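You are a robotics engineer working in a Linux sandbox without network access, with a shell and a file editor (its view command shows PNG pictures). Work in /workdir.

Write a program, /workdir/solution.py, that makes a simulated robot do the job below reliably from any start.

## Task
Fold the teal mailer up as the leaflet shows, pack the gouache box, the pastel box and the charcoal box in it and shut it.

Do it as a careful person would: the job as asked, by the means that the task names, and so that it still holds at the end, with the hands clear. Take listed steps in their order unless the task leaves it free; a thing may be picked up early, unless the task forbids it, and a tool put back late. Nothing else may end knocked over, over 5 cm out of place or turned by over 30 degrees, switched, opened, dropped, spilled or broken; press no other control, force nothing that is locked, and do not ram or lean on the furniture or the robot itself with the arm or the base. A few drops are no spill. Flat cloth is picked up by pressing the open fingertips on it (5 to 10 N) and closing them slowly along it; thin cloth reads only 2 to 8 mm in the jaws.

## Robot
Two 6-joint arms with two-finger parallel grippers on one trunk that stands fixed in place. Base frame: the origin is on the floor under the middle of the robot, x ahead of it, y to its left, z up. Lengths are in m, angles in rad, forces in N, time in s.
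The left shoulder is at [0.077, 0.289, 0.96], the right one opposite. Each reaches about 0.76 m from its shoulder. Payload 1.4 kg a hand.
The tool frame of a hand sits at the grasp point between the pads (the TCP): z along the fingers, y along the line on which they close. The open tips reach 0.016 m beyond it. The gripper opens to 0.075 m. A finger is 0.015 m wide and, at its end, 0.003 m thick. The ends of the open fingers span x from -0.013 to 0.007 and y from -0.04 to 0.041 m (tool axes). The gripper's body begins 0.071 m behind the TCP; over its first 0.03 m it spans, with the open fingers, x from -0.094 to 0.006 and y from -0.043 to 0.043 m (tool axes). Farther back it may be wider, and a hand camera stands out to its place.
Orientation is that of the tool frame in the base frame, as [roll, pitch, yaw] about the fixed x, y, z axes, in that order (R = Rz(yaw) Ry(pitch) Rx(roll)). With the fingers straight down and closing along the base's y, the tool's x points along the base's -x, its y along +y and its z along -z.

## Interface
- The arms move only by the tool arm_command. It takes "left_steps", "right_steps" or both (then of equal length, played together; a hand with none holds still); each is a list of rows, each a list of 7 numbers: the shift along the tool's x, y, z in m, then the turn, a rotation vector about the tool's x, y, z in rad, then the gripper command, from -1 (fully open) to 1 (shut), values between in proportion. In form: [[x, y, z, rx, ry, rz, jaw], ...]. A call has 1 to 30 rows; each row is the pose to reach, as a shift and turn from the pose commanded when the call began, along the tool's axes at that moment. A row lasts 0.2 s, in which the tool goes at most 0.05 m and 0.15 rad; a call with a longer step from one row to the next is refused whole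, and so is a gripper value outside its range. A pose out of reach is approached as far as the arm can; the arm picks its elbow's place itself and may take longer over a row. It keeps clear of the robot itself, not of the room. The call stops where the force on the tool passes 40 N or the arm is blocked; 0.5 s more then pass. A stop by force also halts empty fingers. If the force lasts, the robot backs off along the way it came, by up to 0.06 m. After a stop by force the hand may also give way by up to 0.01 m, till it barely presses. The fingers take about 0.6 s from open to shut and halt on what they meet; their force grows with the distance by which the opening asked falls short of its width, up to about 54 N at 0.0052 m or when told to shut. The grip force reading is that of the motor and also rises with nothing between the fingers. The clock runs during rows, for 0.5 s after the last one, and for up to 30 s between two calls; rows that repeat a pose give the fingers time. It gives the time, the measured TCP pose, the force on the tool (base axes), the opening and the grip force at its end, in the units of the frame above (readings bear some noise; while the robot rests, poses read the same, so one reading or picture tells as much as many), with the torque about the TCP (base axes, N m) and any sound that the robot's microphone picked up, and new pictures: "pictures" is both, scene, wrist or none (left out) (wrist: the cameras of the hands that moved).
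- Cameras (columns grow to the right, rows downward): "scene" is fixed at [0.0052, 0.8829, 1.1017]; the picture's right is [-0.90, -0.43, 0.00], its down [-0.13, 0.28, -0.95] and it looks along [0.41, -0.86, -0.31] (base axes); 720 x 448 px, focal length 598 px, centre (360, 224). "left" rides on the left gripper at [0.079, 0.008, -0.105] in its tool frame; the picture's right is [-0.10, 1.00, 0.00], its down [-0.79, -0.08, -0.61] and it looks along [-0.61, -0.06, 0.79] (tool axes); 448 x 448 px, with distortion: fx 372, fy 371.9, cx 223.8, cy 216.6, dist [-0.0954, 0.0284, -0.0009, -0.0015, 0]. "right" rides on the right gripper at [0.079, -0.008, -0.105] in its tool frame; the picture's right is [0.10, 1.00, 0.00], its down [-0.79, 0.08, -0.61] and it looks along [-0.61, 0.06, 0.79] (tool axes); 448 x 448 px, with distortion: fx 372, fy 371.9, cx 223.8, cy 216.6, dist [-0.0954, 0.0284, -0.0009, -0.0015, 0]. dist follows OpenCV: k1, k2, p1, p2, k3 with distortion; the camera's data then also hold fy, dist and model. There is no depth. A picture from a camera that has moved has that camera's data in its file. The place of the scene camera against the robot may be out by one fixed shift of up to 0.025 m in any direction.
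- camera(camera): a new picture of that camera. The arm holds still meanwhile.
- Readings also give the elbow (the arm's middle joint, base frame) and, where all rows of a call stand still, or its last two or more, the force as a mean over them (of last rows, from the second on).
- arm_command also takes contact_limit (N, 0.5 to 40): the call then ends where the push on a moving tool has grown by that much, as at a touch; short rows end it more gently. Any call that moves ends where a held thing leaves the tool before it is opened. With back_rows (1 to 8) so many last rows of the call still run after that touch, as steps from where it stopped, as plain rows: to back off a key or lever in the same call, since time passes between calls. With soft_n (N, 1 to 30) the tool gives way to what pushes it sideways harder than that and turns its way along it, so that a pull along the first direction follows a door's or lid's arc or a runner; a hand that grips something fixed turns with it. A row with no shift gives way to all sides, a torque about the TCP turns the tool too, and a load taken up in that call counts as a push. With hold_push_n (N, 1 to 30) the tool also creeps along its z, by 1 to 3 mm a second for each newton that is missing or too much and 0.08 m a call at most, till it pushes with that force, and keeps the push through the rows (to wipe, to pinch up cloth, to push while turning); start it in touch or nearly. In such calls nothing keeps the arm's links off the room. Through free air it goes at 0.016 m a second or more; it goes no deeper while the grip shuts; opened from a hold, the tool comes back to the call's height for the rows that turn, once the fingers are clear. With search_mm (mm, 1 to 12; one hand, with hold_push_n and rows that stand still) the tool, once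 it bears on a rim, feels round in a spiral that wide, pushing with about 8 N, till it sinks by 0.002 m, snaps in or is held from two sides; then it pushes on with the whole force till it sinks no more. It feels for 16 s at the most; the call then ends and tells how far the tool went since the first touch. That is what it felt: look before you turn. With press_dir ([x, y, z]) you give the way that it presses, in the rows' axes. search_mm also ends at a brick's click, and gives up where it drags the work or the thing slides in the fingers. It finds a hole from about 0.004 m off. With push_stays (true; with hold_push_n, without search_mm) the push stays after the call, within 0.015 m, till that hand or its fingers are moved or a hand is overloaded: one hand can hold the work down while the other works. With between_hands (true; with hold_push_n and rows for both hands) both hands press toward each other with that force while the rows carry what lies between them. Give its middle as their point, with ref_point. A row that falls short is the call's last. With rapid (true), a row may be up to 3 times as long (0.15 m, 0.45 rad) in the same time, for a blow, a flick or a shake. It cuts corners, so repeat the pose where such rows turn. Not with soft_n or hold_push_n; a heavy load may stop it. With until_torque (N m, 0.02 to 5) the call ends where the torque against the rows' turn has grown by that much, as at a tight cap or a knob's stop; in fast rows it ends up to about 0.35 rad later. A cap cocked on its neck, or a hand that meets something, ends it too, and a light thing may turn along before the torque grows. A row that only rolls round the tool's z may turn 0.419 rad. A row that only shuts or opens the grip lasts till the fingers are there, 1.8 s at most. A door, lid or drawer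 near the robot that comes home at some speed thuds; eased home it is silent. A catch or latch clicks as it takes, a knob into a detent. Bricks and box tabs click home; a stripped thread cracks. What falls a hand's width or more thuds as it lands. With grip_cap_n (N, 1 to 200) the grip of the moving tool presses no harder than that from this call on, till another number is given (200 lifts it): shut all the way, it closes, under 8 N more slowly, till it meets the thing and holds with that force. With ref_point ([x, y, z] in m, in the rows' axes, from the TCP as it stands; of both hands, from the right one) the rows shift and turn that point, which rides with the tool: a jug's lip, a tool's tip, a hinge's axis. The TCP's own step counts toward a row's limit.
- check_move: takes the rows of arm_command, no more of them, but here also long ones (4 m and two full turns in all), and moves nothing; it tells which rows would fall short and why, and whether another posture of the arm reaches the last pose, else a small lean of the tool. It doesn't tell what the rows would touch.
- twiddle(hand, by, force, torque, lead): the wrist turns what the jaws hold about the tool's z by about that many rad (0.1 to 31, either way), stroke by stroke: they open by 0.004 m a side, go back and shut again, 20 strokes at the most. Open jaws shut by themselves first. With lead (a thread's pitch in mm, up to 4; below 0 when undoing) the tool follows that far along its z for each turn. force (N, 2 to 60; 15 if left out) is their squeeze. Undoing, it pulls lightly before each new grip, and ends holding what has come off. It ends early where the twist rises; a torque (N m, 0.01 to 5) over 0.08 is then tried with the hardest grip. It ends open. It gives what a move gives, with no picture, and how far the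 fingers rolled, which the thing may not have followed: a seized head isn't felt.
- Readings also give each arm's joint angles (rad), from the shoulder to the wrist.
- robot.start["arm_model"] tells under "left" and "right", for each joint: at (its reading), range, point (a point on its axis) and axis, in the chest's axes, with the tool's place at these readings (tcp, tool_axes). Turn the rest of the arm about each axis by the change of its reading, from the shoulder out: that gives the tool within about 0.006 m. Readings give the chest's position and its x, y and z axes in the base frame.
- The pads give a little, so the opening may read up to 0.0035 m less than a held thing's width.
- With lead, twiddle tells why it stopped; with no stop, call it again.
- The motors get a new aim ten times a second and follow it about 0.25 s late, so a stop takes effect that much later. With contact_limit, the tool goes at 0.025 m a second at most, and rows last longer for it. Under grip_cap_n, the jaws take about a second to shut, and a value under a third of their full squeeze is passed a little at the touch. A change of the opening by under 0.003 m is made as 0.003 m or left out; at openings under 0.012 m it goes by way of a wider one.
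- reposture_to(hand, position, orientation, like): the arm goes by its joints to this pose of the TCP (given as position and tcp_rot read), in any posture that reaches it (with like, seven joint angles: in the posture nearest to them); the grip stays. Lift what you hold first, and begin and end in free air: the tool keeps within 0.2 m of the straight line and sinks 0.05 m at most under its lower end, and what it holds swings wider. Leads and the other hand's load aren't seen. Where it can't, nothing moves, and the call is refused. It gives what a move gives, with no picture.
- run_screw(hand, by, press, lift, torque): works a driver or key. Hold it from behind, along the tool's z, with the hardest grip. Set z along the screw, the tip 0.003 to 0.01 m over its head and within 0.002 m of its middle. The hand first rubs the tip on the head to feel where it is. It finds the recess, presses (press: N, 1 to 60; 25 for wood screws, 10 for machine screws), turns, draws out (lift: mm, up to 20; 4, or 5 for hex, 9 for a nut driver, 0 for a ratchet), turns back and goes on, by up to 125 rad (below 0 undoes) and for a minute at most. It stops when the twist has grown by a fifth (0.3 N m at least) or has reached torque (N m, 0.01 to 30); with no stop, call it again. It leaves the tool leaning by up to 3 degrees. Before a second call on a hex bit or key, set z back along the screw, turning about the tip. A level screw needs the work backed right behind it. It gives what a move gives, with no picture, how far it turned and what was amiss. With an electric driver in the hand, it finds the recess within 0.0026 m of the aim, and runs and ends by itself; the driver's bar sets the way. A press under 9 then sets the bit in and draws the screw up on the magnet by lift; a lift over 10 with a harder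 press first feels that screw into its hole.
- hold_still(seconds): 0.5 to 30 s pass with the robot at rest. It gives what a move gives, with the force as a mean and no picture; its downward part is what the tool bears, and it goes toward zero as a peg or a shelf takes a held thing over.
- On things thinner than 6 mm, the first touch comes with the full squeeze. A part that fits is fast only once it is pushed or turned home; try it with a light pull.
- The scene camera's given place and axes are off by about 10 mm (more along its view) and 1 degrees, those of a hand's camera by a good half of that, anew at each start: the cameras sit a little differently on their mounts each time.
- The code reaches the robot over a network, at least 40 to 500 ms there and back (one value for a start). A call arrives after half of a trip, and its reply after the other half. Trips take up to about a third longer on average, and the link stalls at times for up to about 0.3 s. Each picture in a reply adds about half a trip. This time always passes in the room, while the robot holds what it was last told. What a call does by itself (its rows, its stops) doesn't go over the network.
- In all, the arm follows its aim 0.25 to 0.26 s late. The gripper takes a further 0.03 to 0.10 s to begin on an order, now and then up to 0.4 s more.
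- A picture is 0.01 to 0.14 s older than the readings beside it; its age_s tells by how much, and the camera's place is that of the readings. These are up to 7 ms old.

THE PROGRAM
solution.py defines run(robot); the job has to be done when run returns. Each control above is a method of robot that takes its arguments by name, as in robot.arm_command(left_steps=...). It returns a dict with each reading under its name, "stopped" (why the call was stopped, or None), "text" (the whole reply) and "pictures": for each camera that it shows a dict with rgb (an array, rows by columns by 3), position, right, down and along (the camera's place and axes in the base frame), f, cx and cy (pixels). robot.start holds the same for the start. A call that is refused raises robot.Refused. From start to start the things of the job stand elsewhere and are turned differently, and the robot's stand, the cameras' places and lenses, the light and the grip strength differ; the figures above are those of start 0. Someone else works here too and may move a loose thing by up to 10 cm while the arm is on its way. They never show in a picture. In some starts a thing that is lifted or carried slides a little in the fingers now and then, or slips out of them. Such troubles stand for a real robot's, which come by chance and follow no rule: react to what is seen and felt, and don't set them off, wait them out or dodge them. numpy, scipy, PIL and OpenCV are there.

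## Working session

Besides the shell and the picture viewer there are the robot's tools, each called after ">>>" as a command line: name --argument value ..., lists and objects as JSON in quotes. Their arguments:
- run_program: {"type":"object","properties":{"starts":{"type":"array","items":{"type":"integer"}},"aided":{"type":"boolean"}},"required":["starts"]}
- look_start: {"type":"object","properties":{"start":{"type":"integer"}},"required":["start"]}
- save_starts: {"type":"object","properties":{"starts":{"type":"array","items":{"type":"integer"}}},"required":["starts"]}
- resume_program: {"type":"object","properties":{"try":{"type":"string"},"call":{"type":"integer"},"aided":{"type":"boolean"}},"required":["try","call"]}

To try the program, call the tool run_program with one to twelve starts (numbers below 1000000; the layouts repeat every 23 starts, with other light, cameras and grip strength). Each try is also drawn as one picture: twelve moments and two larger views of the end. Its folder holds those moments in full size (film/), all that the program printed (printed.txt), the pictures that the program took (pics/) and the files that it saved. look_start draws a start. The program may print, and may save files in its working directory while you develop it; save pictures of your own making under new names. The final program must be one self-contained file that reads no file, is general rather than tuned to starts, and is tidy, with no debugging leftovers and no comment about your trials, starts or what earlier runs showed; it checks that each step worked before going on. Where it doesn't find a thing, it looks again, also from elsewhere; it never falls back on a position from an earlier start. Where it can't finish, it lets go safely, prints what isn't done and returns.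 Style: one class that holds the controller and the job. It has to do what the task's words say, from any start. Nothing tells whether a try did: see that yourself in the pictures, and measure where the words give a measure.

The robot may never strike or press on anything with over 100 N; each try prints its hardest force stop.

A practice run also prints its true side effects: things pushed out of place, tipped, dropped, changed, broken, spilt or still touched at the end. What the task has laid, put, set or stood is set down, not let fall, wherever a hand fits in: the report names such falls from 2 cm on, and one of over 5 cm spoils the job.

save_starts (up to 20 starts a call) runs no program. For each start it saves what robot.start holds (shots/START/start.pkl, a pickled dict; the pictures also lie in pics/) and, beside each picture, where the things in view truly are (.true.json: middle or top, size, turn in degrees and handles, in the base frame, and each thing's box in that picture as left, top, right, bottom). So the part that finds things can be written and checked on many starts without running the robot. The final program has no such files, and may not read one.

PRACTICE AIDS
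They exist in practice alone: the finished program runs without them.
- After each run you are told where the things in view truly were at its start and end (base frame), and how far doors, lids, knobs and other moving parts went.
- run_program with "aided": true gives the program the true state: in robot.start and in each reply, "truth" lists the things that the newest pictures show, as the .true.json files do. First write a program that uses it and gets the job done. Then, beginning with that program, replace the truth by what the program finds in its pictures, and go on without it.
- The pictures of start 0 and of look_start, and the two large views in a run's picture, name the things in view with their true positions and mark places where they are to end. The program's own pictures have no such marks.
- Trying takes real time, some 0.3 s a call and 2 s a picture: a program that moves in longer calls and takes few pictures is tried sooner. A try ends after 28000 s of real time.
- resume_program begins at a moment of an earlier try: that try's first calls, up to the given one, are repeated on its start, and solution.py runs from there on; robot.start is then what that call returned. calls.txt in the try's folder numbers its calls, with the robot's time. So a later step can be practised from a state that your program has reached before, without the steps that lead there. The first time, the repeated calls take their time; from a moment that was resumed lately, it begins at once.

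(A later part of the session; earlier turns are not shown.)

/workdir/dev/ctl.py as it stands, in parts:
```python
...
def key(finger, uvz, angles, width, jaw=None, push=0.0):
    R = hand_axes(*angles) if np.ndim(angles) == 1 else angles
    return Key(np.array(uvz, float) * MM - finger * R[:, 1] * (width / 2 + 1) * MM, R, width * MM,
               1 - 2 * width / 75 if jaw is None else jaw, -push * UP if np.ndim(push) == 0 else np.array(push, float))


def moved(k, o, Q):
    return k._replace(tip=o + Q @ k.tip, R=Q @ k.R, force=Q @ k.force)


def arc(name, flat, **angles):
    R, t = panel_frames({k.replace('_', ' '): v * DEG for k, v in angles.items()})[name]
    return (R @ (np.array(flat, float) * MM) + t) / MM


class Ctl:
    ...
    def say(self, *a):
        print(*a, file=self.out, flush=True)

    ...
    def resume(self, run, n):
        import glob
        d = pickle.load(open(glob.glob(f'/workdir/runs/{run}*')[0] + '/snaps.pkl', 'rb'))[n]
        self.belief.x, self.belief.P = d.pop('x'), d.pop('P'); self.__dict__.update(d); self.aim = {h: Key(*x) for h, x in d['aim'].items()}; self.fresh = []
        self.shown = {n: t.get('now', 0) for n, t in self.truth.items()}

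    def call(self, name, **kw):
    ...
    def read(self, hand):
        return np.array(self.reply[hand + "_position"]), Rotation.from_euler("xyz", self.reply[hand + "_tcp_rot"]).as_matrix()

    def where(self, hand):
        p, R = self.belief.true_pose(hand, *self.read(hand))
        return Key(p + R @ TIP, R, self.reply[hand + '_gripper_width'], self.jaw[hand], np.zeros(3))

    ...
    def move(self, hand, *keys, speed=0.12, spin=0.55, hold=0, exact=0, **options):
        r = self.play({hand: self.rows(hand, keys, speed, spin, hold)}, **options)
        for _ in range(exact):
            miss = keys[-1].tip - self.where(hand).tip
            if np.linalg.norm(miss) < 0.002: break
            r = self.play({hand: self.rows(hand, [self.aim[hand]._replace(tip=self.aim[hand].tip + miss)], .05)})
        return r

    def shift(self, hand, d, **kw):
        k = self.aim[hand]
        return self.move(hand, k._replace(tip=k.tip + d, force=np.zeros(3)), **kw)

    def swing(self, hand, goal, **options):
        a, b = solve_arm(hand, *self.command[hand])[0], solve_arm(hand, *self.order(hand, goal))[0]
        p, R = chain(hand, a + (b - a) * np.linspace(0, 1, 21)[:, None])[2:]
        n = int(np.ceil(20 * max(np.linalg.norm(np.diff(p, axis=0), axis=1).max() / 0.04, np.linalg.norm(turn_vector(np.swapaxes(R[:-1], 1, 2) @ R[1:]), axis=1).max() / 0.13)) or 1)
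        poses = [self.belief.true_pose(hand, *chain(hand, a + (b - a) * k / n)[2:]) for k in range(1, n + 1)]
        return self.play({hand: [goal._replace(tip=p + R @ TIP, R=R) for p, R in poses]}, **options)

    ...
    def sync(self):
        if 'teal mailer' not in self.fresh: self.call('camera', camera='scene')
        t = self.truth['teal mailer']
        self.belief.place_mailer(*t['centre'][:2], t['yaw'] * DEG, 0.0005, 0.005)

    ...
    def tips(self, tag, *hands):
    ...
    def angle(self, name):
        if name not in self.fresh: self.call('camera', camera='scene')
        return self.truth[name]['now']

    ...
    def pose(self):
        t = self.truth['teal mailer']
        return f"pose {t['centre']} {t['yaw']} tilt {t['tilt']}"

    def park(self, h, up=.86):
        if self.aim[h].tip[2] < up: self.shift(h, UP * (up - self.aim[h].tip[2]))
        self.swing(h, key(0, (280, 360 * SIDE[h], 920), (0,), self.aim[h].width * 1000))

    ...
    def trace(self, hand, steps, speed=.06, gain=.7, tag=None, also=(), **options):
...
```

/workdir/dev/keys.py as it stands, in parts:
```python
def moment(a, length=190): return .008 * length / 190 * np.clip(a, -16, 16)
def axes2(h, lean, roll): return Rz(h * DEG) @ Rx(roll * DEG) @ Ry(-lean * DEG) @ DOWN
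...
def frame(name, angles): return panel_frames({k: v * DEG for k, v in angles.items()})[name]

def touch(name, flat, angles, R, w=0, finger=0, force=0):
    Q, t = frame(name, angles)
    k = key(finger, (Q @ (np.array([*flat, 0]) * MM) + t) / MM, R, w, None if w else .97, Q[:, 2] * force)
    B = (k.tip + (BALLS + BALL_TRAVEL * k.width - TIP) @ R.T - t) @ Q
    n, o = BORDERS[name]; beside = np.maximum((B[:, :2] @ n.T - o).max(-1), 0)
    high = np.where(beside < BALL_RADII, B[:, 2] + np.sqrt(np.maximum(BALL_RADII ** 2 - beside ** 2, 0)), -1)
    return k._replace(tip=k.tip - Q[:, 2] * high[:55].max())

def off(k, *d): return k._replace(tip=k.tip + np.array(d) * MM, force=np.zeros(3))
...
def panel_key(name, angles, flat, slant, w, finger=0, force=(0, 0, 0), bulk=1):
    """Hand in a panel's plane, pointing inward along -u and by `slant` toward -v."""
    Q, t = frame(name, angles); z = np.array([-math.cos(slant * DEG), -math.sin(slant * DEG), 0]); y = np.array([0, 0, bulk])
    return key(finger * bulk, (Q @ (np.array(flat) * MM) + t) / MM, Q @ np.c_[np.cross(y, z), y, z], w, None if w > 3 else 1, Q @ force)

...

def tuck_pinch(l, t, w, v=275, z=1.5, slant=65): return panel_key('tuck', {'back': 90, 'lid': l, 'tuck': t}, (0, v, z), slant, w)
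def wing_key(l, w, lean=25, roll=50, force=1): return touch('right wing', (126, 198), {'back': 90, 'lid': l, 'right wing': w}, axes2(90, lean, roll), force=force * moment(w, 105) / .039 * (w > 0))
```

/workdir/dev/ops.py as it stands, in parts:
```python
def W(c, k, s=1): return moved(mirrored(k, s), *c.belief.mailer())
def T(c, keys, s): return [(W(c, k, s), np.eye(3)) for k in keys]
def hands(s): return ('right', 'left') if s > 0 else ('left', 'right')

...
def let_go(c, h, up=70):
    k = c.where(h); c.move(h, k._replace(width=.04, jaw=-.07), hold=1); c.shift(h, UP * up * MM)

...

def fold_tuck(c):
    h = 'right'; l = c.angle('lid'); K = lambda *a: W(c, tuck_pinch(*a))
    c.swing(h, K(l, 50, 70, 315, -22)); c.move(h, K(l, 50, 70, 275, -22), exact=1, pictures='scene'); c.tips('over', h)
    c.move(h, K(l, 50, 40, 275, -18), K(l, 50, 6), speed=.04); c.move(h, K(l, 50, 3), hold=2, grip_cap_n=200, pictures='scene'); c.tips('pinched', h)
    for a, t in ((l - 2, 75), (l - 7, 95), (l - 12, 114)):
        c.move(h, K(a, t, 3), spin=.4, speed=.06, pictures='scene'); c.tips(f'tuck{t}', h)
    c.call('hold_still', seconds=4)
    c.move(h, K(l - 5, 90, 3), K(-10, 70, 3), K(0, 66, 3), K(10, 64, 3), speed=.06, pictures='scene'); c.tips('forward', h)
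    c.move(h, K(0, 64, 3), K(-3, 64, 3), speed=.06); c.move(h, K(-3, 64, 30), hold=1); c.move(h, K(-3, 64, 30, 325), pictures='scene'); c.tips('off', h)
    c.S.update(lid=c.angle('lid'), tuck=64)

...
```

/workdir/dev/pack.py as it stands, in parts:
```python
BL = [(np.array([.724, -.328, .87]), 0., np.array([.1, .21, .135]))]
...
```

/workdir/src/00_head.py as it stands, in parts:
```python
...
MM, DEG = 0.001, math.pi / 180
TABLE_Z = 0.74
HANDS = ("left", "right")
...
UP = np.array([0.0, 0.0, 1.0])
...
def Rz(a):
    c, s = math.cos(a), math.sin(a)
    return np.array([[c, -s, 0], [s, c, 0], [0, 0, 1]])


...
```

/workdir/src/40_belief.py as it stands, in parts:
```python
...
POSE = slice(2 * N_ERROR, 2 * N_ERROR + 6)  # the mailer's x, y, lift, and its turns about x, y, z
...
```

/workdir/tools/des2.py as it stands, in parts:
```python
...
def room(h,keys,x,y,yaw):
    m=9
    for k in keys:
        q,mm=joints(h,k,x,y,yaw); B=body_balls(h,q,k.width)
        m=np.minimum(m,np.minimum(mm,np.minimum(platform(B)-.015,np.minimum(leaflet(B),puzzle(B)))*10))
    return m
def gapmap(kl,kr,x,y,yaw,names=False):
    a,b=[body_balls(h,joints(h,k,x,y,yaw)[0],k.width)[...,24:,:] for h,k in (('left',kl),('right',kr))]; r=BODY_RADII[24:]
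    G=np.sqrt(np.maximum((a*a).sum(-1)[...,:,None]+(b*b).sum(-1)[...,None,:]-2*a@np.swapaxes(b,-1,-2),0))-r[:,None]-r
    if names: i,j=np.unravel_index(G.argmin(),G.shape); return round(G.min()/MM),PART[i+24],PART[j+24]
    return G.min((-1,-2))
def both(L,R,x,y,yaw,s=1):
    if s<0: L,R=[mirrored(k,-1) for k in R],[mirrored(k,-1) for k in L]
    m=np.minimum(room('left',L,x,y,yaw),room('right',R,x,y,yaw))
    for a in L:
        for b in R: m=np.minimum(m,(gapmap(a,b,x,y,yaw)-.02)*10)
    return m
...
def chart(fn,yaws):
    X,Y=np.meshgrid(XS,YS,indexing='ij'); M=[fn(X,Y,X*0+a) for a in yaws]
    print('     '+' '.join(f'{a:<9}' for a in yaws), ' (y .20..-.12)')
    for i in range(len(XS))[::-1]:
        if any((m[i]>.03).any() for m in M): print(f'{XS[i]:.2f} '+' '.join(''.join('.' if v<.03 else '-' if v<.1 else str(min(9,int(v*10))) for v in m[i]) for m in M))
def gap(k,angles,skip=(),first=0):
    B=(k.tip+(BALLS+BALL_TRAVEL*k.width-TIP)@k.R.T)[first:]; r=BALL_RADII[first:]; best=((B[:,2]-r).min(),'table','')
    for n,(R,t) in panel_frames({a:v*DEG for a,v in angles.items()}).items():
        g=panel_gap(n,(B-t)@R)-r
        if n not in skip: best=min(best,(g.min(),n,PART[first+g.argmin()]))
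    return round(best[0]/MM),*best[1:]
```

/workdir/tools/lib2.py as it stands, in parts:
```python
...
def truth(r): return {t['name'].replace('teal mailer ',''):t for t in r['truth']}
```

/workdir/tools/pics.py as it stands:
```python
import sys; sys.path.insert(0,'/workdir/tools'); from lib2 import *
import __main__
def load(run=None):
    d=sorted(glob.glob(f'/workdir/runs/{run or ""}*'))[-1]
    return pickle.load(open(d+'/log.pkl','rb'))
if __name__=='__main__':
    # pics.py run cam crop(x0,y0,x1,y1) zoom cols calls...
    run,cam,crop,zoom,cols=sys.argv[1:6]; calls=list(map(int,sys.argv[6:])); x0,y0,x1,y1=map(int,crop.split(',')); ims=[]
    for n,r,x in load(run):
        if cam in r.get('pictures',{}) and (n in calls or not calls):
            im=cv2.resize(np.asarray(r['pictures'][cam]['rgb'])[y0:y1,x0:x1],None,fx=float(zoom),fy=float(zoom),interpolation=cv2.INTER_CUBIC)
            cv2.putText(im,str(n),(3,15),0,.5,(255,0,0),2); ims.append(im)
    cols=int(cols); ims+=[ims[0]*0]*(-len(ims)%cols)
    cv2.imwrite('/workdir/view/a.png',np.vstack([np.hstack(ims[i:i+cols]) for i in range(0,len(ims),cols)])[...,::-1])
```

```bash
cd /workdir && cat $(ls -d runs/* | tail -1)/log.txt; python3 tools/pics.py 051 scene 230,60,470,320 1.1 5
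```

```text
over #397 r:L-0,71,201 R0,133,237 A-167,22,-33 w70.2 g0 F-1,1,1 | 0,0,1 y0 t0 
(left)
pinched #400 r:-1,84,214 A-167,22,-34 w2.1 g57 F2,-1,2 | -1,38,1 y0 t0 l=-5 tf=36 
tuck75 #401 r:-1,79,203 A-160,15,-56 w2.1 g57 F-3,6,1 | -1,38,1 y-1 t0 l=-7 tf=60 
tuck95 #402 r:-0,82,193 A-157,9,-71 w2.1 g57 F1,0,3 | -1,38,1 y0 t0 l=-11 tf=80 
tuck114 #403 r:-1,89,183 A-155,3,-84 w2.1 g57 F-1,-0,3 | -1,40,2 y0 t0 l=-14 tf=98 
forward #405 r:-1,9,198 A-155,6,-76 w2.1 g57 F-1,0,3 | -1,27,7 y0 t6 bw=91 l=10 tf=58 
off #408 r:L-1,-15,211 R-1,1,239 A-157,12,-64 w29.9 g0 F-3,3,-0 | -1,25,1 y-1 t0 l=1 tf=55 
tucked #408 | 0,0,1 y0 t0 
route right 5 36
behind #412 l:-111,98,145 A109,16,-53 w0.0 g40 F-0,1,-0 r:110,100,146 A71,16,53 w0.0 g44 F0,-1,1 | 0,0,1 y0 t0 
wing 4 15 #413 l:-121,41,136 A109,14,-53 w0.0 g41 F0,5,-1 r:120,42,137 A71,14,53 w0.0 g44 F-1,5,-1 | 0,-12,1 y0 t0 llw=4 l=8 rlw=3 
wing 7 45 #414 l:-113,18,135 A109,14,-53 w0.0 g40 F-2,8,-2 r:110,18,136 A72,14,53 w0.0 g44 F1,5,-0 | 1,-37,2 y0 t0 
wing 7 75 #415 l:-96,11,137 A109,15,-54 w0.0 g41 F-2,1,-0 r:95,13,138 A71,15,54 w0.0 g44 F-0,5,0 | 1,-45,1 y1 t0 l=9 rlw=4 
wing 5 99 #416 l:-80,13,140 A109,16,-54 w0.0 g40 F-1,1,0 r:79,15,141 A71,16,54 w0.0 g44 F1,-1,-0 | 1,-45,1 y1 t0 rlw=3 
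wing 15 99 #417 l:-79,6,135 A109,17,-54 w0.0 g40 F-1,3,0 r:78,9,138 A71,17,54 w0.0 g44 F-1,5,1 | 1,-45,1 y1 t0 llw=5 l=15 rlw=4 
wing 30 99 #418 l:-78,-5,123 A109,17,-55 w0.0 g40 F-1,0,3 r:78,-4,122 A71,17,55 w0.0 g44 F0,2,1 | 1,-45,1 y1 t0 llw=8 l=24 rlw=9 
wing 45 99 #419 l:-79,-16,102 A109,17,-55 w0.0 g40 F0,2,1 r:78,-12,104 A71,17,55 w0.0 g44 F1,0,4 | 0,-79,1 y1 t0 llw=5 l=15 rlw=6 
off #420 | 1,-84,1 y1 t0 llw=2 l=4 rlw=2 
pose [0.365, 0.036, 0.741] -85.0 tilt 0
```

View /workdir/view/a.png

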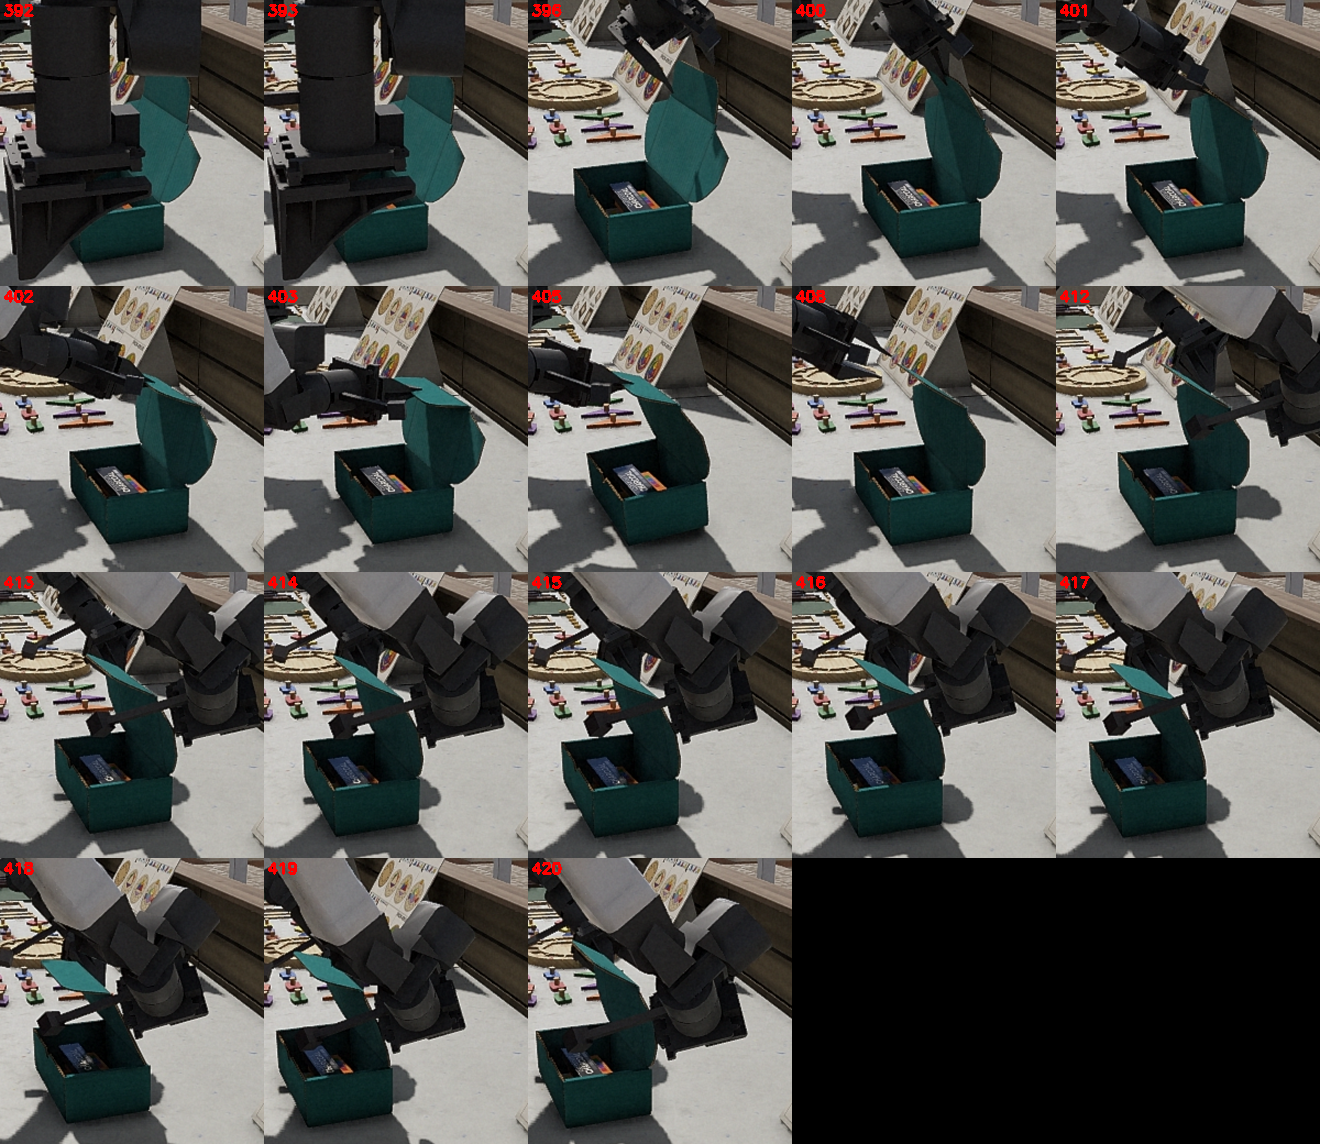

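```bash
cd /workdir
cat >> dev/keys.py <<'E'
WING = ((-22, 0, 22, 52), (15, 7, 25, 50), (45, 8, 30, 48), (75, 4, 35, 45), (100, -2, 40, 40), (122, -6, 44, 32), (142, -9, 46, 24), (160, -11, 46, 18))
def wing_steps(l, more=0):
    return [touch('right wing', (133, 188), {'back': 90, 'lid': l + dl, 'right wing': w + more * (w > 150)}, axes2(90, lean, roll), force=moment(w, 105) / .046 * (w > 0)) for w, dl, lean, roll in WING]
def front_key(z, w, push=0): return key(0, (-58, -58, z), (0, 35, 0), w, None if w > 3 else 1, push)
def corner(l, t, lean, ra=36, rb=36, gap=0):
    A = arc('lid', (0, 241 - ra, -.5), back=90, lid=l); B = arc('tuck', (0, 241 + rb, -.5 - gap), back=90, lid=l, tuck=t); d = A - B
    return key(0, (A + B) / 2, axes2(180, lean, -math.degrees(math.atan2(d[2], d[1]))), np.linalg.norm(d) - 1)
E
cat > tools/d10.py <<'E'
from des2 import *
TRAY = {'front': 90, 'back': 90, 'lid': -21, 'tuck': 14, **{f'{a} {b}': 90 for a in HANDS for b in ('front ear', 'back ear', 'outer', 'top', 'inner')}}
K=wing_steps(-21); H=front_key(45,3)
print([gap(k,{**TRAY,'lid':-21+dl,'right wing':w},first=24)[:2] for k,(w,dl,*_) in zip(K,WING)])
print([gapmap(H,k,.43,.04,-90,True) for k in K])
for s in (1,-1): chart(lambda x,y,a: both([H],K,x,y,a,s),(-105,-90,-75))
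K=[tuck_pinch(-21,50,70,315,-22),tuck_pinch(-21,50,70,275,-22)]+[tuck_pinch(l,t,3) for l,t in ((-21,45),(-22,75),(-33,112),(-15,70),(-15,60))]+[tuck_pinch(-15,60,30,320)]
print([gapmap(H,k,.43,.04,-90,True) for k in K]); print([round(float(room('right',[k],.43,.04,-90)),2) for k in K])
chart(lambda x,y,a: both([H],K,x,y,a),(-105,-90,-75))
for lean in (30,45,55):
    S=((-18,55),(-15,85),(-5,110),(15,114),(35,114),(55,114),(68,114))
    K=[corner(l,t,lean) for l,t in S]
    print(lean,[round(float(room('right',[k],.43,.04,-90)),2) for k in K],[gap(k,{**TRAY,'lid':l,'tuck':t,'right wing':92,'left wing':92},first=24)[:3] for k,(l,t) in zip(K,S)])
E
cd tools && python3 d10.py
```

```text
[(0, 'right wing'), (4, 'right wing'), (6, 'right wing'), (10, 'right wing'), (14, 'right wing'), (17, 'right wing'), (19, 'right wing'), (19, 'right wing')]
[(191, 'root', 'cam'), (191, 'root', 'finger'), (166, 'root', 'finger'), (142, 'root', 'finger'), (113, 'root', 'cam'), (84, 'root', 'cam'), (63, 'root', 'cam'), (52, 'root', 'cam')]
     -105      -90       -75        (y .20..-.12)
0.50 .13333333 .11111111 .........
0.48 -13333333 -22222222 .........
0.46 -13333333 133333333 .........
0.44 -13333333 333333333 ...-11--.
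0.42 -13333333 333333333 .-1233221
0.40 -23333333 333333333 -23333333
0.38 -23333333 333333333 233333333
0.36 -23333333 333333333 333333333
0.34 .22222222 333333333 333333333
     -105      -90       -75        (y .20..-.12)
0.50 ......... ..1233322 .23333333
0.48 ......... .13333333 133333333
0.46 ......... 133333333 233333333
0.44 ...--11-. 333333333 333333333
0.42 ..1223321 333333333 333333333
0.40 .13333333 333333333 333333333
0.38 233333333 333333333 333333333
0.36 333333333 333333333 333333333
0.34 333333333 333333333 222222222
[(44, 'j5b', 'finger'), (20, 'j5b', 'root'), (32, 'j5b', 'root'), (7, 'j5b', 'root'), (-11, 'plate', 'root'), (14, 'j5b', 'root'), (14, 'j5b', 'root'), (33, 'j4', 'root')]
[0.32, 0.36, 0.35, 0.95, 0.56, 0.95, 1.02, 1.06]
     -105      -90       -75        (y .20..-.12)
30 [-2.3, -1.93, -1.2, -0.24, 0.7, 1.21, 0.96] [(19, 'tuck', 'finger'), (16, 'lid', 'finger'), (13, 'tuck', 'finger'), (12, 'lid', 'finger'), (12, 'lid', 'finger'), (12, 'lid', 'finger'), (12, 'lid', 'finger')]
45 [-1.94, -1.53, -0.76, 0.21, 0.93, 1.0, 0.78] [(16, 'lid', 'finger'), (14, 'tuck', 'finger'), (11, 'tuck', 'finger'), (10, 'lid', 'finger'), (10, 'lid', 'finger'), (10, 'lid', 'finger'), (10, 'lid', 'finger')]
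55 [-1.65, -1.18, -0.4, 0.54, 0.78, 0.89, 0.7] [(13, 'tuck', 'finger'), (11, 'tuck', 'finger'), (9, 'lid', 'finger'), (9, 'lid', 'finger'), (9, 'lid', 'finger'), (9, 'lid', 'finger'), (9, 'lid', 'finger')]
```

```bash
cd /workdir && python3 - <<'E'
s=open('dev/keys.py').read()
s=s.replace("def tuck_pinch(l, t, w, v=275, z=1.5, slant=65): return panel_key('tuck', {'back': 90, 'lid': l, 'tuck': t}, (0, v, z), slant, w)",
"def tuck_pinch(l, t, w, back=0, z=1.5, slant=50, u=20): return panel_key('tuck', {'back': 90, 'lid': l, 'tuck': t}, (u + back * math.cos(slant * DEG), 275 + back * math.sin(slant * DEG), z), slant, w)")
s=s.replace("def front_key(z, w, push=0): return key(0, (-58, -58, z), (0, 35, 0), w, None if w > 3 else 1, push)","def front_key(z, w, push=0, lean=45): return key(0, (-58, -58, z), (0, lean, 0), w, None if w > 3 else 1, push)")
s=s[:s.index('def corner(')]+'''def corner(l, t, roll, lean=42, rb=38, gap=0, w=None):
    B = arc('tuck', (0, 241 + rb, -.5 - gap), back=90, lid=l, tuck=t); C = arc('lid', (0, 241, -.5), back=90, lid=l)
    d, n = np.array([0, math.cos(roll * DEG), -math.sin(roll * DEG)]), np.array([0, math.cos(l * DEG), math.sin(l * DEG)])
    w = w or (C - B) @ n / (d @ n)
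    return key(0, B + d * w / 2, axes2(180, lean, roll), w - 1)
'''
open('dev/keys.py','w').write(s)
E
cat > tools/d10.py <<'E'
from des2 import *
TRAY = {'front': 90, 'back': 90, 'lid': -21, 'tuck': 14, **{f'{a} {b}': 90 for a in HANDS for b in ('front ear', 'back ear', 'outer', 'top', 'inner')}}
for lean in (45,55):
  H=front_key(42,3,lean=lean); print(gap(H,TRAY,('front',)))
  for sl,u in ((50,20),(40,30),(55,40)):
    P=lambda *a: tuck_pinch(*a,slant=sl,u=u)
    K=[P(-21,50,70,45,-22),P(-21,50,70,0,-22)]+[P(l,t,3) for l,t in ((-21,45),(-22,75),(-35,112),(-15,70),(12,55))]+[P(2,55,30,45)]
    print(lean,sl,u,[gapmap(H,k,.43,.04,-90,True)[0] for k in K],[round(float(room('right',[k],.43,.04,-90)),2) for k in K],[gap(k,{**TRAY,'right wing':95,'lid':l,'tuck':t},('tuck',))[0] for k,l,t in zip(K[1::3],(-21,-35),(14,112))])
S=((2,55,15,50),(6,75,15,50),(12,95,15,None),(22,112,8,None),(38,114,-5,None),(55,114,-22,None),(68,114,-35,None))
for lean in (42,):
    K=[corner(l,t,r,lean,w=w) for l,t,r,w in S]
    print([round(k.width*1000) for k in K],[round(float(room('right',[k],.43,.04,-90)),2) for k in K],[gap(k,{**TRAY,'lid':l,'tuck':t,'right wing':92,'left wing':92})[:2] for k,(l,t,*_) in zip(K,S)])
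    chart(lambda x,y,a: room('right',K,x,y,a),(-105,-90,-75))
E
cd tools && python3 d10.py
```

```text
(4, 'left top', 'finger')
45 50 20 [138, 102, 109, 81, 32, 80, 60, 97] [0.89, 0.8, 0.8, 0.87, 0.46, 0.87, 0.65, 0.7] [35, 24]
45 40 30 [152, 120, 133, 99, 59, 96, 75, 114] [0.92, 0.96, 0.94, 0.84, 0.4, 0.83, 0.56, 0.61] [34, 6]
45 55 40 [148, 110, 117, 86, 41, 84, 69, 108] [0.86, 0.78, 0.78, 0.87, 0.46, 0.86, 0.62, 0.7] [35, 14]
(-3, 'left top', 'finger')
55 50 20 [154, 125, 137, 93, 50, 91, 76, 113] [0.89, 0.8, 0.8, 0.87, 0.46, 0.87, 0.65, 0.7] [35, 24]
55 40 30 [168, 137, 148, 113, 78, 111, 93, 132] [0.92, 0.96, 0.94, 0.84, 0.4, 0.83, 0.56, 0.61] [34, 6]
55 55 40 [164, 135, 148, 98, 60, 97, 83, 125] [0.86, 0.78, 0.78, 0.87, 0.46, 0.86, 0.62, 0.7] [35, 14]
[49, 49, 44, 43, 44, 44, 44] [-0.21, -0.02, 0.17, 0.55, 1.01, 1.03, 0.81] [(0, 'tuck'), (0, 'tuck'), (0, 'lid'), (0, 'lid'), (0, 'tuck'), (0, 'tuck'), (0, 'tuck')]
     -105      -90       -75        (y .20..-.12)
0.48 .......-- ......... .........
0.46 .....-121 ......... .........
0.44 ....12332 ......... .........
0.42 ...134443 ......-.. .........
0.40 ..1346543 ....-111- .........
0.38 .-2455432 ...-23221 .........
0.36 .24444431 ...233321 .........
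0.34 133333321 ..1222221 ....----.
```

```bash
cd /workdir && sed -i 's/slant=50, u=20)/slant=45, u=25)/; s/key(0, (-58, -58, z), (0, lean, 0)/key(0, (-52, -58, z), (0, lean, 0)/' dev/keys.py && python3 - <<'E'
s=open('dev/ops.py').read()
s=s[:s.index('def fold_tuck')]+'''def hold_front(c, s):
    h = hands(s)[1]; K = lambda *a: W(c, front_key(*a), s)
    c.swing(h, K(100, 30)); c.move(h, K(46, 30), hold=1, exact=1); c.move(h, K(46, 3), hold=2, grip_cap_n=200); c.move(h, K(46, 3, 8), pictures='scene'); c.sync(); c.tips('hold', h)

def fold_wing(c, s):
    h = hands(s)[0]; l = c.angle('lid'); K = wing_steps(l)
    c.swing(h, W(c, off(K[0], 50, 0, 20), s)); c.move(h, W(c, K[0], s), speed=.08)
    c.trace(h, T(c, K[1:], s), tag='w'); c.call('hold_still', seconds=4); c.angle('lid'); c.tips('held')
    c.move(h, *[W(c, off(K[i], 0, 0, 0), s) for i in (6, 5, 4)], W(c, off(K[3], 10, 0, 0), s), W(c, off(K[3], 50, -10, 20), s), pictures='scene'); c.tips('off', h)
    c.S[h + ' wing'] = 92

def fold_tuck(c):
    h = 'right'; l = c.angle('lid'); K = lambda *a: W(c, tuck_pinch(*a))
    c.swing(h, K(l, 45, 70, 45, -18)); c.move(h, K(l, 45, 70, 0, -18), exact=1, pictures='scene'); c.tips('over', h)
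    c.move(h, K(l, 42, 40, 0, -12), K(l, 42, 20, 0, -3), speed=.04, loose=9); c.move(h, K(l, 42, 3), hold=2, grip_cap_n=200, pictures='scene'); c.tips('pinched', h)
    for a, t in ((l - 2, 75), (-30, 95), (-35, 114)):
        c.move(h, K(a, t, 3), spin=.4, speed=.06, pictures='scene'); c.tips(f'tuck{t}', h)
    c.call('hold_still', seconds=4)
    c.move(h, K(-28, 90, 3), K(-15, 66, 3), K(0, 62, 3), K(14, 60, 3), speed=.06, pictures='scene'); c.tips('forward', h); c.call('hold_still', seconds=2)
    c.move(h, K(2, 60, 3), speed=.06); c.move(h, K(2, 60, 30), hold=1); c.move(h, K(2, 60, 30, 50), pictures='scene'); c.tips('off', h)
    c.S.update(lid=c.angle('lid'), tuck=60)

def shut(c):
    h = 'right'; l, t = c.angle('lid'), c.angle('tuck flap'); K = lambda *a, **kw: W(c, corner(*a, **kw))
    c.swing(h, W(c, off(corner(l, t, 15, w=52), 0, 0, 25))); c.move(h, K(l, t, 15, w=52), speed=.05)
    for a in ((6, 75, 15, 42, 38, 0, 50), (12, 95, 15), (22, 112, 8), (38, 114, -5), (52, 114, -20), (60, 114, -28), (68, 114, -35)):
        c.move(h, K(*a), speed=.05, pictures='scene', loose=9); c.tips(f'shut{a[:2]}', h)
'''
open('dev/ops.py','w').write(s)
E
cat > dev/e36.py <<'E'
def exp(c):
    c.resume('050', 391); c.blocks = BL; c.S = dict(TRAY); c.sync()
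    hold_front(c, -1); fold_wing(c, -1); c.park('left'); let_go(c, 'right'); c.park('right'); c.sync()
    hold_front(c, 1); fold_wing(c, 1); c.say('WINGS', c.calls); fold_tuck(c); c.say('TUCK', c.calls, c.pose())
E
./mk dev/keys.py dev/ops.py dev/plan.py dev/pack.py dev/e36.py
```

```text
(no output)
```

>>> resume_program --try "050_start1" --call 391 --aided true

```text
start 1: the program ran to its end; ended at 830 s after 53 calls; force stops 0; side effects: gift box front is still touched; picture: runs/052_start1/film.png
truly, at the start (base frame, m): teal mailer middle [0.419, 0.068, 0.741], turned -85.0 degrees; gouache box middle [0.509, -0.245, 0.748], turned -118.0 degrees; teal mailer inside top [0.423, 0.069, 0.743], turned -85.0 degrees; pastel box middle [0.284, -0.202, 0.748], turned 100.0 degrees; charcoal box middle [0.386, -0.265, 0.748], turned -82.0 degrees; teal mailer front wall middle [0.328, 0.06, 0.741], turned to 0.0 degrees (shut 90.0, open 0.0); teal mailer right inner wall middle [0.439, -0.136, 0.741], turned to 0.0 degrees (shut 90.0, open 0.0); teal mailer right front ear middle [0.34, -0.061, 0.741], turned to -0.0 degrees (shut 90.0, open 0.0); teal mailer right wall top middle [0.435, -0.1, 0.741], turned to 0.0 degrees (shut 90.0, open 0.0); teal mailer left front ear middle [0.317, 0.18, 0.741], turned to -0.0 degrees (shut 90.0, open 0.0); teal mailer right outer wall middle [0.432, -0.063, 0.741], turned to -0.0 degrees (shut 90.0, open 0.0); teal mailer left outer wall middle [0.407, 0.2, 0.741], turned to -0.0 degrees (shut 90.0, open 0.0); teal mailer right back ear middle [0.522, -0.044, 0.741], turned to 0.0 degrees (shut 90.0, open 0.0); teal mailer left wall top middle [0.404, 0.236, 0.741], turned to 0.0 degrees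 (shut 90.0, open 0.0); teal mailer back wall middle [0.512, 0.077, 0.741], turned to -0.0 degrees (shut 90.0, open 0.0); leaflet middle [0.694, -0.328, 0.873], turned -90.0 degrees
truly, at the end (base frame, m): teal mailer middle [0.428, 0.041, 0.741], turned -85.0 degrees; gouache box middle [0.425, 0.036, 0.751], turned -87.0 degrees; pastel box middle [0.445, 0.042, 0.768], turned 97.0 degrees; charcoal box middle [0.43, 0.035, 0.785], turned 96.0 degrees; teal mailer left front ear middle [0.386, 0.133, 0.774], turned to 89.5 degrees (shut 90.0, open 0.0); teal mailer front wall middle [0.369, 0.036, 0.775], turned to 89.5 degrees (shut 90.0, open 0.0); teal mailer left wall top middle [0.419, 0.136, 0.809], turned to 82.5 degrees (shut 90.0, open 0.0); teal mailer left inner wall middle [0.419, 0.132, 0.776], turned to 96.9 degrees (shut 90.0, open 0.0); teal mailer left outer wall middle [0.419, 0.139, 0.775], turned to 89.6 degrees (shut 90.0, open 0.0); teal mailer tuck flap middle [0.461, 0.044, 0.937], turned to 63.6 degrees (shut 90.0, open 0.0); teal mailer right lid wing middle [0.47, -0.041, 0.867], turned to 92.1 degrees (shut 90.0, open 0.0); teal mailer left lid wing middle [0.454, 0.13, 0.867], turned to 91.8 degrees (shut 90.0, open 0.0); teal mailer back wall middle [0.486, 0.047, 0.775], turned to 90.9 degrees (shut 90.0, open 0.0); teal mailer lid middle [0.487, 0.047, 0.866], turned to -1.7 degrees (shut 90.0, open 0.0); teal mailer right wall top middle [0.437, -0.054, 0.808], turned to 92.7 degrees (shut 90.0, open 0.0); teal mailer right outer wall middle [0.437, -0.057, 0.775], turned to 89.6 degrees (shut 90.0, open 0.0)
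truly, parts that move: teal mailer front wall turns from 90 (shut) to 0 (open) degrees: 0 at the start, 0 to 91.1 on the way, 89.5 at the end; teal mailer right inner wall turns from 90 (shut) to 0 (open) degrees: 0 at the start, 0 to 0 on the way, 0 at the end; teal mailer right front ear turns from 90 (shut) to 0 (open) degrees: -0 at the start, -0 to -0 on the way, -0 at the end; teal mailer right wall top turns from 90 (shut) to 0 (open) degrees: 0 at the start, 0 to 93.1 on the way, 92.7 at the end; teal mailer left front ear turns from 90 (shut) to 0 (open) degrees: -0 at the start, -0 to 89.5 on the way, 89.5 at the end; teal mailer right outer wall turns from 90 (shut) to 0 (open) degrees: -0 at the start, -0 to 89.6 on the way, 89.6 at the end; teal mailer left outer wall turns from 90 (shut) to 0 (open) degrees: -0 at the start, -0 to 89.6 on the way, 89.6 at the end; teal mailer right back ear turns from 90 (shut) to 0 (open) degrees: 0 at the start, 0 to 0 on the way, 0 at the end
```

```bash
cd /workdir && cat $(ls -d runs/* | tail -1)/log.txt
```

```text
hold #398 r:54,-61,42 A179,44,1 w2.5 g57 F-1,2,7 | 0,0,1 y0 t0 
w0 m[-2.  4.  3.] x[0. 0. 0.] #401 l:-131,66,127 A109,14,-53 w0.0 g40 F1,6,-4 | 0,0,2 y0 t1 bw=91 fw=91 llw=10 l=-10 
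w2 m[ 3. -2.  0.] x[ 0. -0.  1.] #403 l:-106,36,140 A117,24,-50 w0.0 g40 F-2,7,-3 | 0,0,2 y0 t1 llw=63 l=-16 
w4 m[ -5.  -2. -10.] x[1. 0. 1.] #405 l:-60,52,152 A118,37,-43 w0.0 g41 F-3,-3,0 | 0,1,1 y0 t0 bw=90 llw=126 l=-24 
w6 m[-0. -1. -1.] x[ 1.  1. -1.] #407 l:-45,75,132 A108,43,-26 w0.0 g40 F-4,-6,1 | 0,1,1 y0 t0 bw=88 llw=158 l=-30 
held #408 | 0,1,1 y0 t0 
off #409 l:-151,25,159 A117,24,-51 w0.0 g40 F-0,5,-2 | 0,1,1 y0 t0 llw=92 l=-21 
hold #419 l:-53,-62,44 A0,45,-0 w2.5 g57 F0,1,8 | 0,0,1 y0 t0 bw=89 
w0 m[4. 4. 4.] x[0. 0. 0.] #422 r:130,67,125 A71,15,53 w0.0 g38 F1,8,-2 | 0,0,2 y0 t1 bw=91 l=-10 rlw=10 
w2 m[-2. -2.  1.] x[ 1. -1.  2.] #424 r:105,37,140 A63,24,51 w0.0 g37 F3,7,-3 | 0,0,3 y0 t1 l=-17 rlw=63 
w4 m[  4.  -2. -10.] x[ 0. -1.  2.] #426 r:61,53,152 A62,37,43 w0.0 g38 F5,-6,-0 | 0,0,1 y1 t0 bw=90 fw=90 l=-24 rlw=123 
w6 m[-1. -2. -1.] x[-0.  0. -0.] #428 r:46,78,132 A71,43,26 w0.0 g37 F3,-6,1 | 0,0,1 y1 t0 bw=88 l=-30 rlw=158 
held #429 | 0,0,1 y1 t0 
off #430 r:152,27,160 A63,24,51 w0.0 g38 F-0,4,-1 | 0,0,1 y1 t0 l=-21 rlw=92 
WINGS 430
route right 3 17
over #433 r:L26,70,199 R26,136,229 A-158,40,-32 w70.2 g0 F1,1,2 | 0,0,1 y1 t0 
pinched #435 r:25,87,210 A-161,41,-28 w2.1 g57 F0,1,1 | -1,2,1 y1 t0 l=-18 tf=40 
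tuck75 #436 r:25,77,195 A-142,26,-61 w2.1 g57 F-1,3,2 | -1,2,1 y1 t0 l=-22 tf=75 
tuck95 #437 r:26,85,182 A-138,18,-71 w2.1 g56 F0,-1,4 | -1,2,1 y1 t0 l=-27 tf=94 
tuck114 #438 r:25,91,170 A-135,7,-82 w2.1 g57 F2,-1,4 | -1,2,1 y1 t0 bw=87 l=-31 tf=113 
forward #440 r:27,1,191 A-136,11,-79 w2.1 g57 F1,2,4 | 0,1,2 y0 t1 bw=91 l=9 tf=64 
off #444 r:L59,-12,201 R59,3,229 A-139,19,-70 w29.9 g0 F-3,1,-1 | 0,1,2 y0 t0 l=-2 
TUCK 444 pose [0.428, 0.041, 0.742] -85.0 tilt 0
```

```bash
cd /workdir
cat >> dev/ops.py <<'E'
    A = lambda l, s=79, d=0: arc('lid', (0, 126 + s, -.5 - d), back=90, lid=l)
    P = lambda l, roll, w, push=0, s=79, d=0: W(c, key(-1, A(l, s, d), axes2(180, 42, roll), w, None, frame('lid', {'back': 90, 'lid': l})[0][:, 2] * push))
    c.move(h, P(69, -35, 52, 1), P(70, -10, 55, 1.5), speed=.05, pictures='scene', loose=9); c.tips('B off', h)
    for l, push in ((78, 3), (86, 5), (92, 8)):
        c.move(h, P(l, 12, 50, push), speed=.05, pictures='scene', loose=9); c.tips(f'press{l}', h)
    c.call('hold_still', seconds=6); c.move(h, P(90, 12, 50, 0, d=60), pictures='scene'); c.tips('off', h)
E
cat > dev/e37.py <<'E'
def exp(c):
    c.resume('052', 444); c.blocks = BL; c.S = {**TRAY, 'lid': -2, 'tuck': 64, 'left wing': 92, 'right wing': 92}; c.sync(); c.park('right')
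    held = front_key(44, 3); p0 = c.belief.x[POSE][[0, 1, 5]]; p1 = np.array([.415, .02, -100 * DEG])
    c.move('left', *[moved(held, np.array([*p[:2], TABLE_Z]), Rz(p[2])) for p in np.linspace(p0, p1, 4)], speed=.04, spin=.3)
    k = c.where('left'); c.move('left', k._replace(width=.03, jaw=.2), hold=1); c.shift('left', UP * .045); c.park('left'); c.sync(); c.say(c.pose(), c.calls)
    shut(c); c.park('right'); c.call('hold_still', seconds=20); c.call('camera', camera='scene'); c.tips('end')
    c.say({n: t['now'] for n, t in c.truth.items() if 'now' in t})
E
./mk dev/keys.py dev/ops.py dev/plan.py dev/pack.py dev/e37.py
```

```text
(no output)
```

>>> resume_program --try "052_start1" --call 444 --aided true

```text
start 1: the program ran to its end; ended at 905 s after 28 calls; force stops 0; side effects: none; picture: runs/053_start1/film.png
truly, at the start (base frame, m): teal mailer middle [0.419, 0.068, 0.741], turned -85.0 degrees; gouache box middle [0.509, -0.245, 0.748], turned -118.0 degrees; teal mailer inside top [0.423, 0.069, 0.743], turned -85.0 degrees; pastel box middle [0.284, -0.202, 0.748], turned 100.0 degrees; charcoal box middle [0.386, -0.265, 0.748], turned -82.0 degrees; teal mailer front wall middle [0.328, 0.06, 0.741], turned to 0.0 degrees (shut 90.0, open 0.0); teal mailer right inner wall middle [0.439, -0.136, 0.741], turned to 0.0 degrees (shut 90.0, open 0.0); teal mailer right front ear middle [0.34, -0.061, 0.741], turned to -0.0 degrees (shut 90.0, open 0.0); teal mailer right wall top middle [0.435, -0.1, 0.741], turned to 0.0 degrees (shut 90.0, open 0.0); teal mailer left front ear middle [0.317, 0.18, 0.741], turned to -0.0 degrees (shut 90.0, open 0.0); teal mailer right outer wall middle [0.432, -0.063, 0.741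], turned to -0.0 degrees (shut 90.0, open 0.0); teal mailer left outer wall middle [0.407, 0.2, 0.741], turned to -0.0 degrees (shut 90.0, open 0.0); teal mailer right back ear middle [0.522, -0.044, 0.741], turned to 0.0 degrees (shut 90.0, open 0.0); teal mailer left wall top middle [0.404, 0.236, 0.741], turned to 0.0 degrees (shut 90.0, open 0.0); teal mailer back wall middle [0.512, 0.077, 0.741], turned to -0.0 degrees (shut 90.0, open 0.0); leaflet middle [0.694, -0.328, 0.873], turned -90.0 degrees
truly, at the end (base frame, m): teal mailer middle [0.425, 0.024, 0.741], turned -99.0 degrees; violet segment middle [0.309, 0.479, 0.752], turned -101.0 degrees; green segment middle [0.379, 0.479, 0.752], turned 94.0 degrees; vermilion segment middle [0.311, 0.567, 0.753], turned 79.0 degrees; red segment middle [0.379, 0.567, 0.752], turned 93.0 degrees; orange triangle middle [0.485, 0.481, 0.752], turned 0.0 degrees; teal mailer left lid wing middle [0.435, 0.11, 0.822], turned to 91.7 degrees (shut 90.0, open 0.0); teal mailer left wall top middle [0.441, 0.118, 0.809], turned to 82.5 degrees (shut 90.0, open 0.0); violet triangle middle [0.485, 0.556, 0.752], turned 0.0 degrees; magenta segment middle [0.309, 0.655, 0.753], turned -82.0 degrees; teal mailer left outer wall middle [0.441, 0.121, 0.775], turned to 89.6 degrees (shut 90.0, open 0.0); blue segment middle [0.377, 0.655, 0.752], turned -84.0 degrees; teal mailer right wall top middle [0.41, -0.07, 0.808], turned to 92.6 degrees (shut 90.0, open 0.0); teal mailer right lid wing middle [0.408, -0.061, 0.822], turned to 92.0 degrees (shut 90.0, open 0.0); teal mailer right outer wall middle [0.409, -0.073, 0.775], turned to 89.6 degrees (shut 90.0, open 0.0); teal mailer lid middle [0.436, 0.022, 0.842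], turned to 53.6 degrees (shut 90.0, open 0.0)
truly, parts that move: teal mailer front wall turns from 90 (shut) to 0 (open) degrees: 0 at the start, 0 to 91.1 on the way, 91 at the end; teal mailer right inner wall turns from 90 (shut) to 0 (open) degrees: 0 at the start, 0 to 0 on the way, 0 at the end; teal mailer right front ear turns from 90 (shut) to 0 (open) degrees: -0 at the start, -0 to -0 on the way, -0 at the end; teal mailer right wall top turns from 90 (shut) to 0 (open) degrees: 0 at the start, 0 to 93.1 on the way, 92.6 at the end; teal mailer left front ear turns from 90 (shut) to 0 (open) degrees: -0 at the start, -0 to 89.5 on the way, 89.5 at the end; teal mailer right outer wall turns from 90 (shut) to 0 (open) degrees: -0 at the start, -0 to 89.6 on the way, 89.6 at the end; teal mailer left outer wall turns from 90 (shut) to 0 (open) degrees: -0 at the start, -0 to 89.6 on the way, 89.6 at the end; teal mailer right back ear turns from 90 (shut) to 0 (open) degrees: 0 at the start, 0 to 0 on the way, 0 at the end
```

```bash
cd /workdir && cat $(ls -d runs/* | tail -1)/log.txt; python3 tools/pics.py 053 scene 230,80,470,330 1.1 5
```

```text
route right 4 25
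route left 3 17
pose [0.421, 0.023, 0.741] -98.0 tilt 0 452
shut(6, 75) #457 r:L-0,11,192 R-0,59,179 A167,41,20 w48.1 g0 F-1,3,1 | 0,0,1 y0 t0 l=5 tf=72 
shut(12, 95) #458 r:L-3,-3,178 R-3,42,166 A167,41,20 w45.1 g0 F-5,9,4 | 0,0,1 y0 t0 l=10 tf=88 
shut(22, 112) #459 r:L-5,-13,162 R-5,31,155 A173,44,11 w42.3 g1 F3,-6,1 | 0,0,1 y0 t0 l=17 tf=99 
shut(38, 114) #460 r:L-8,-28,140 R-8,16,144 A-174,44,-8 w42.1 g1 F-3,5,4 | 0,0,1 y0 t0 l=28 tf=109 
shut(52, 114) #461 r:L-8,-41,113 R-8,0,129 A-161,41,-28 w42.3 g1 F-3,4,1 | -1,2,1 y-1 t0 l=43 tf=112 
shut(60, 114) #462 r:L-9,-45,99 R-9,-6,120 A-155,38,-38 w42.3 g1 F-3,2,1 | -2,4,1 y-1 t0 l=51 
shut(68, 114) #463 r:L-10,-47,85 R-9,-11,111 A-151,35,-46 w42.3 g1 F-0,0,5 | -3,5,1 y-1 t0 l=59 
B off #464 r:L-6,-69,94 R-6,-13,105 A-169,42,-15 w55.9 g0 F0,-1,2 | -2,5,1 y-1 t0 l=63 tf=71 
press78 #465 r:L-1,-65,96 R-1,-14,86 A171,41,14 w49.9 g0 F4,-5,2 | -2,5,1 y-1 t0 l=76 tf=66 
press86 #466 r:L-1,-69,84 R-1,-18,75 A171,41,15 w49.9 g0 F-0,1,3 | -2,5,1 y-1 t0 l=85 tf=60 
press92 #467 r:L1,-67,81 R1,-16,71 A170,41,14 w49.7 g0 F-2,1,10 | -2,5,1 y-1 t0 l=86 tf=54 
off #469 r:L0,-71,138 R0,-20,127 A170,41,16 w49.9 g0 F1,-2,-2 | -2,4,1 y-1 t0 fw=91 l=54 
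route right 3 20
end #472 | -2,4,1 y-1 t0 
{'front wall': 91.0, 'right inner wall': 86.2, 'right front ear': 89.5, 'right wall top': 92.6, 'left front ear': 89.5, 'right outer wall': 89.6, 'left outer wall': 89.6, 'right back ear': 89.5, 'left wall top': 82.5, 'back wall': 91.1, 'left inner wall': 96.9, 'left back ear': 89.5, 'lid': 53.6, 'left lid wing': 91.7, 'right lid wing': 92.0, 'tuck flap': 53.6}
```

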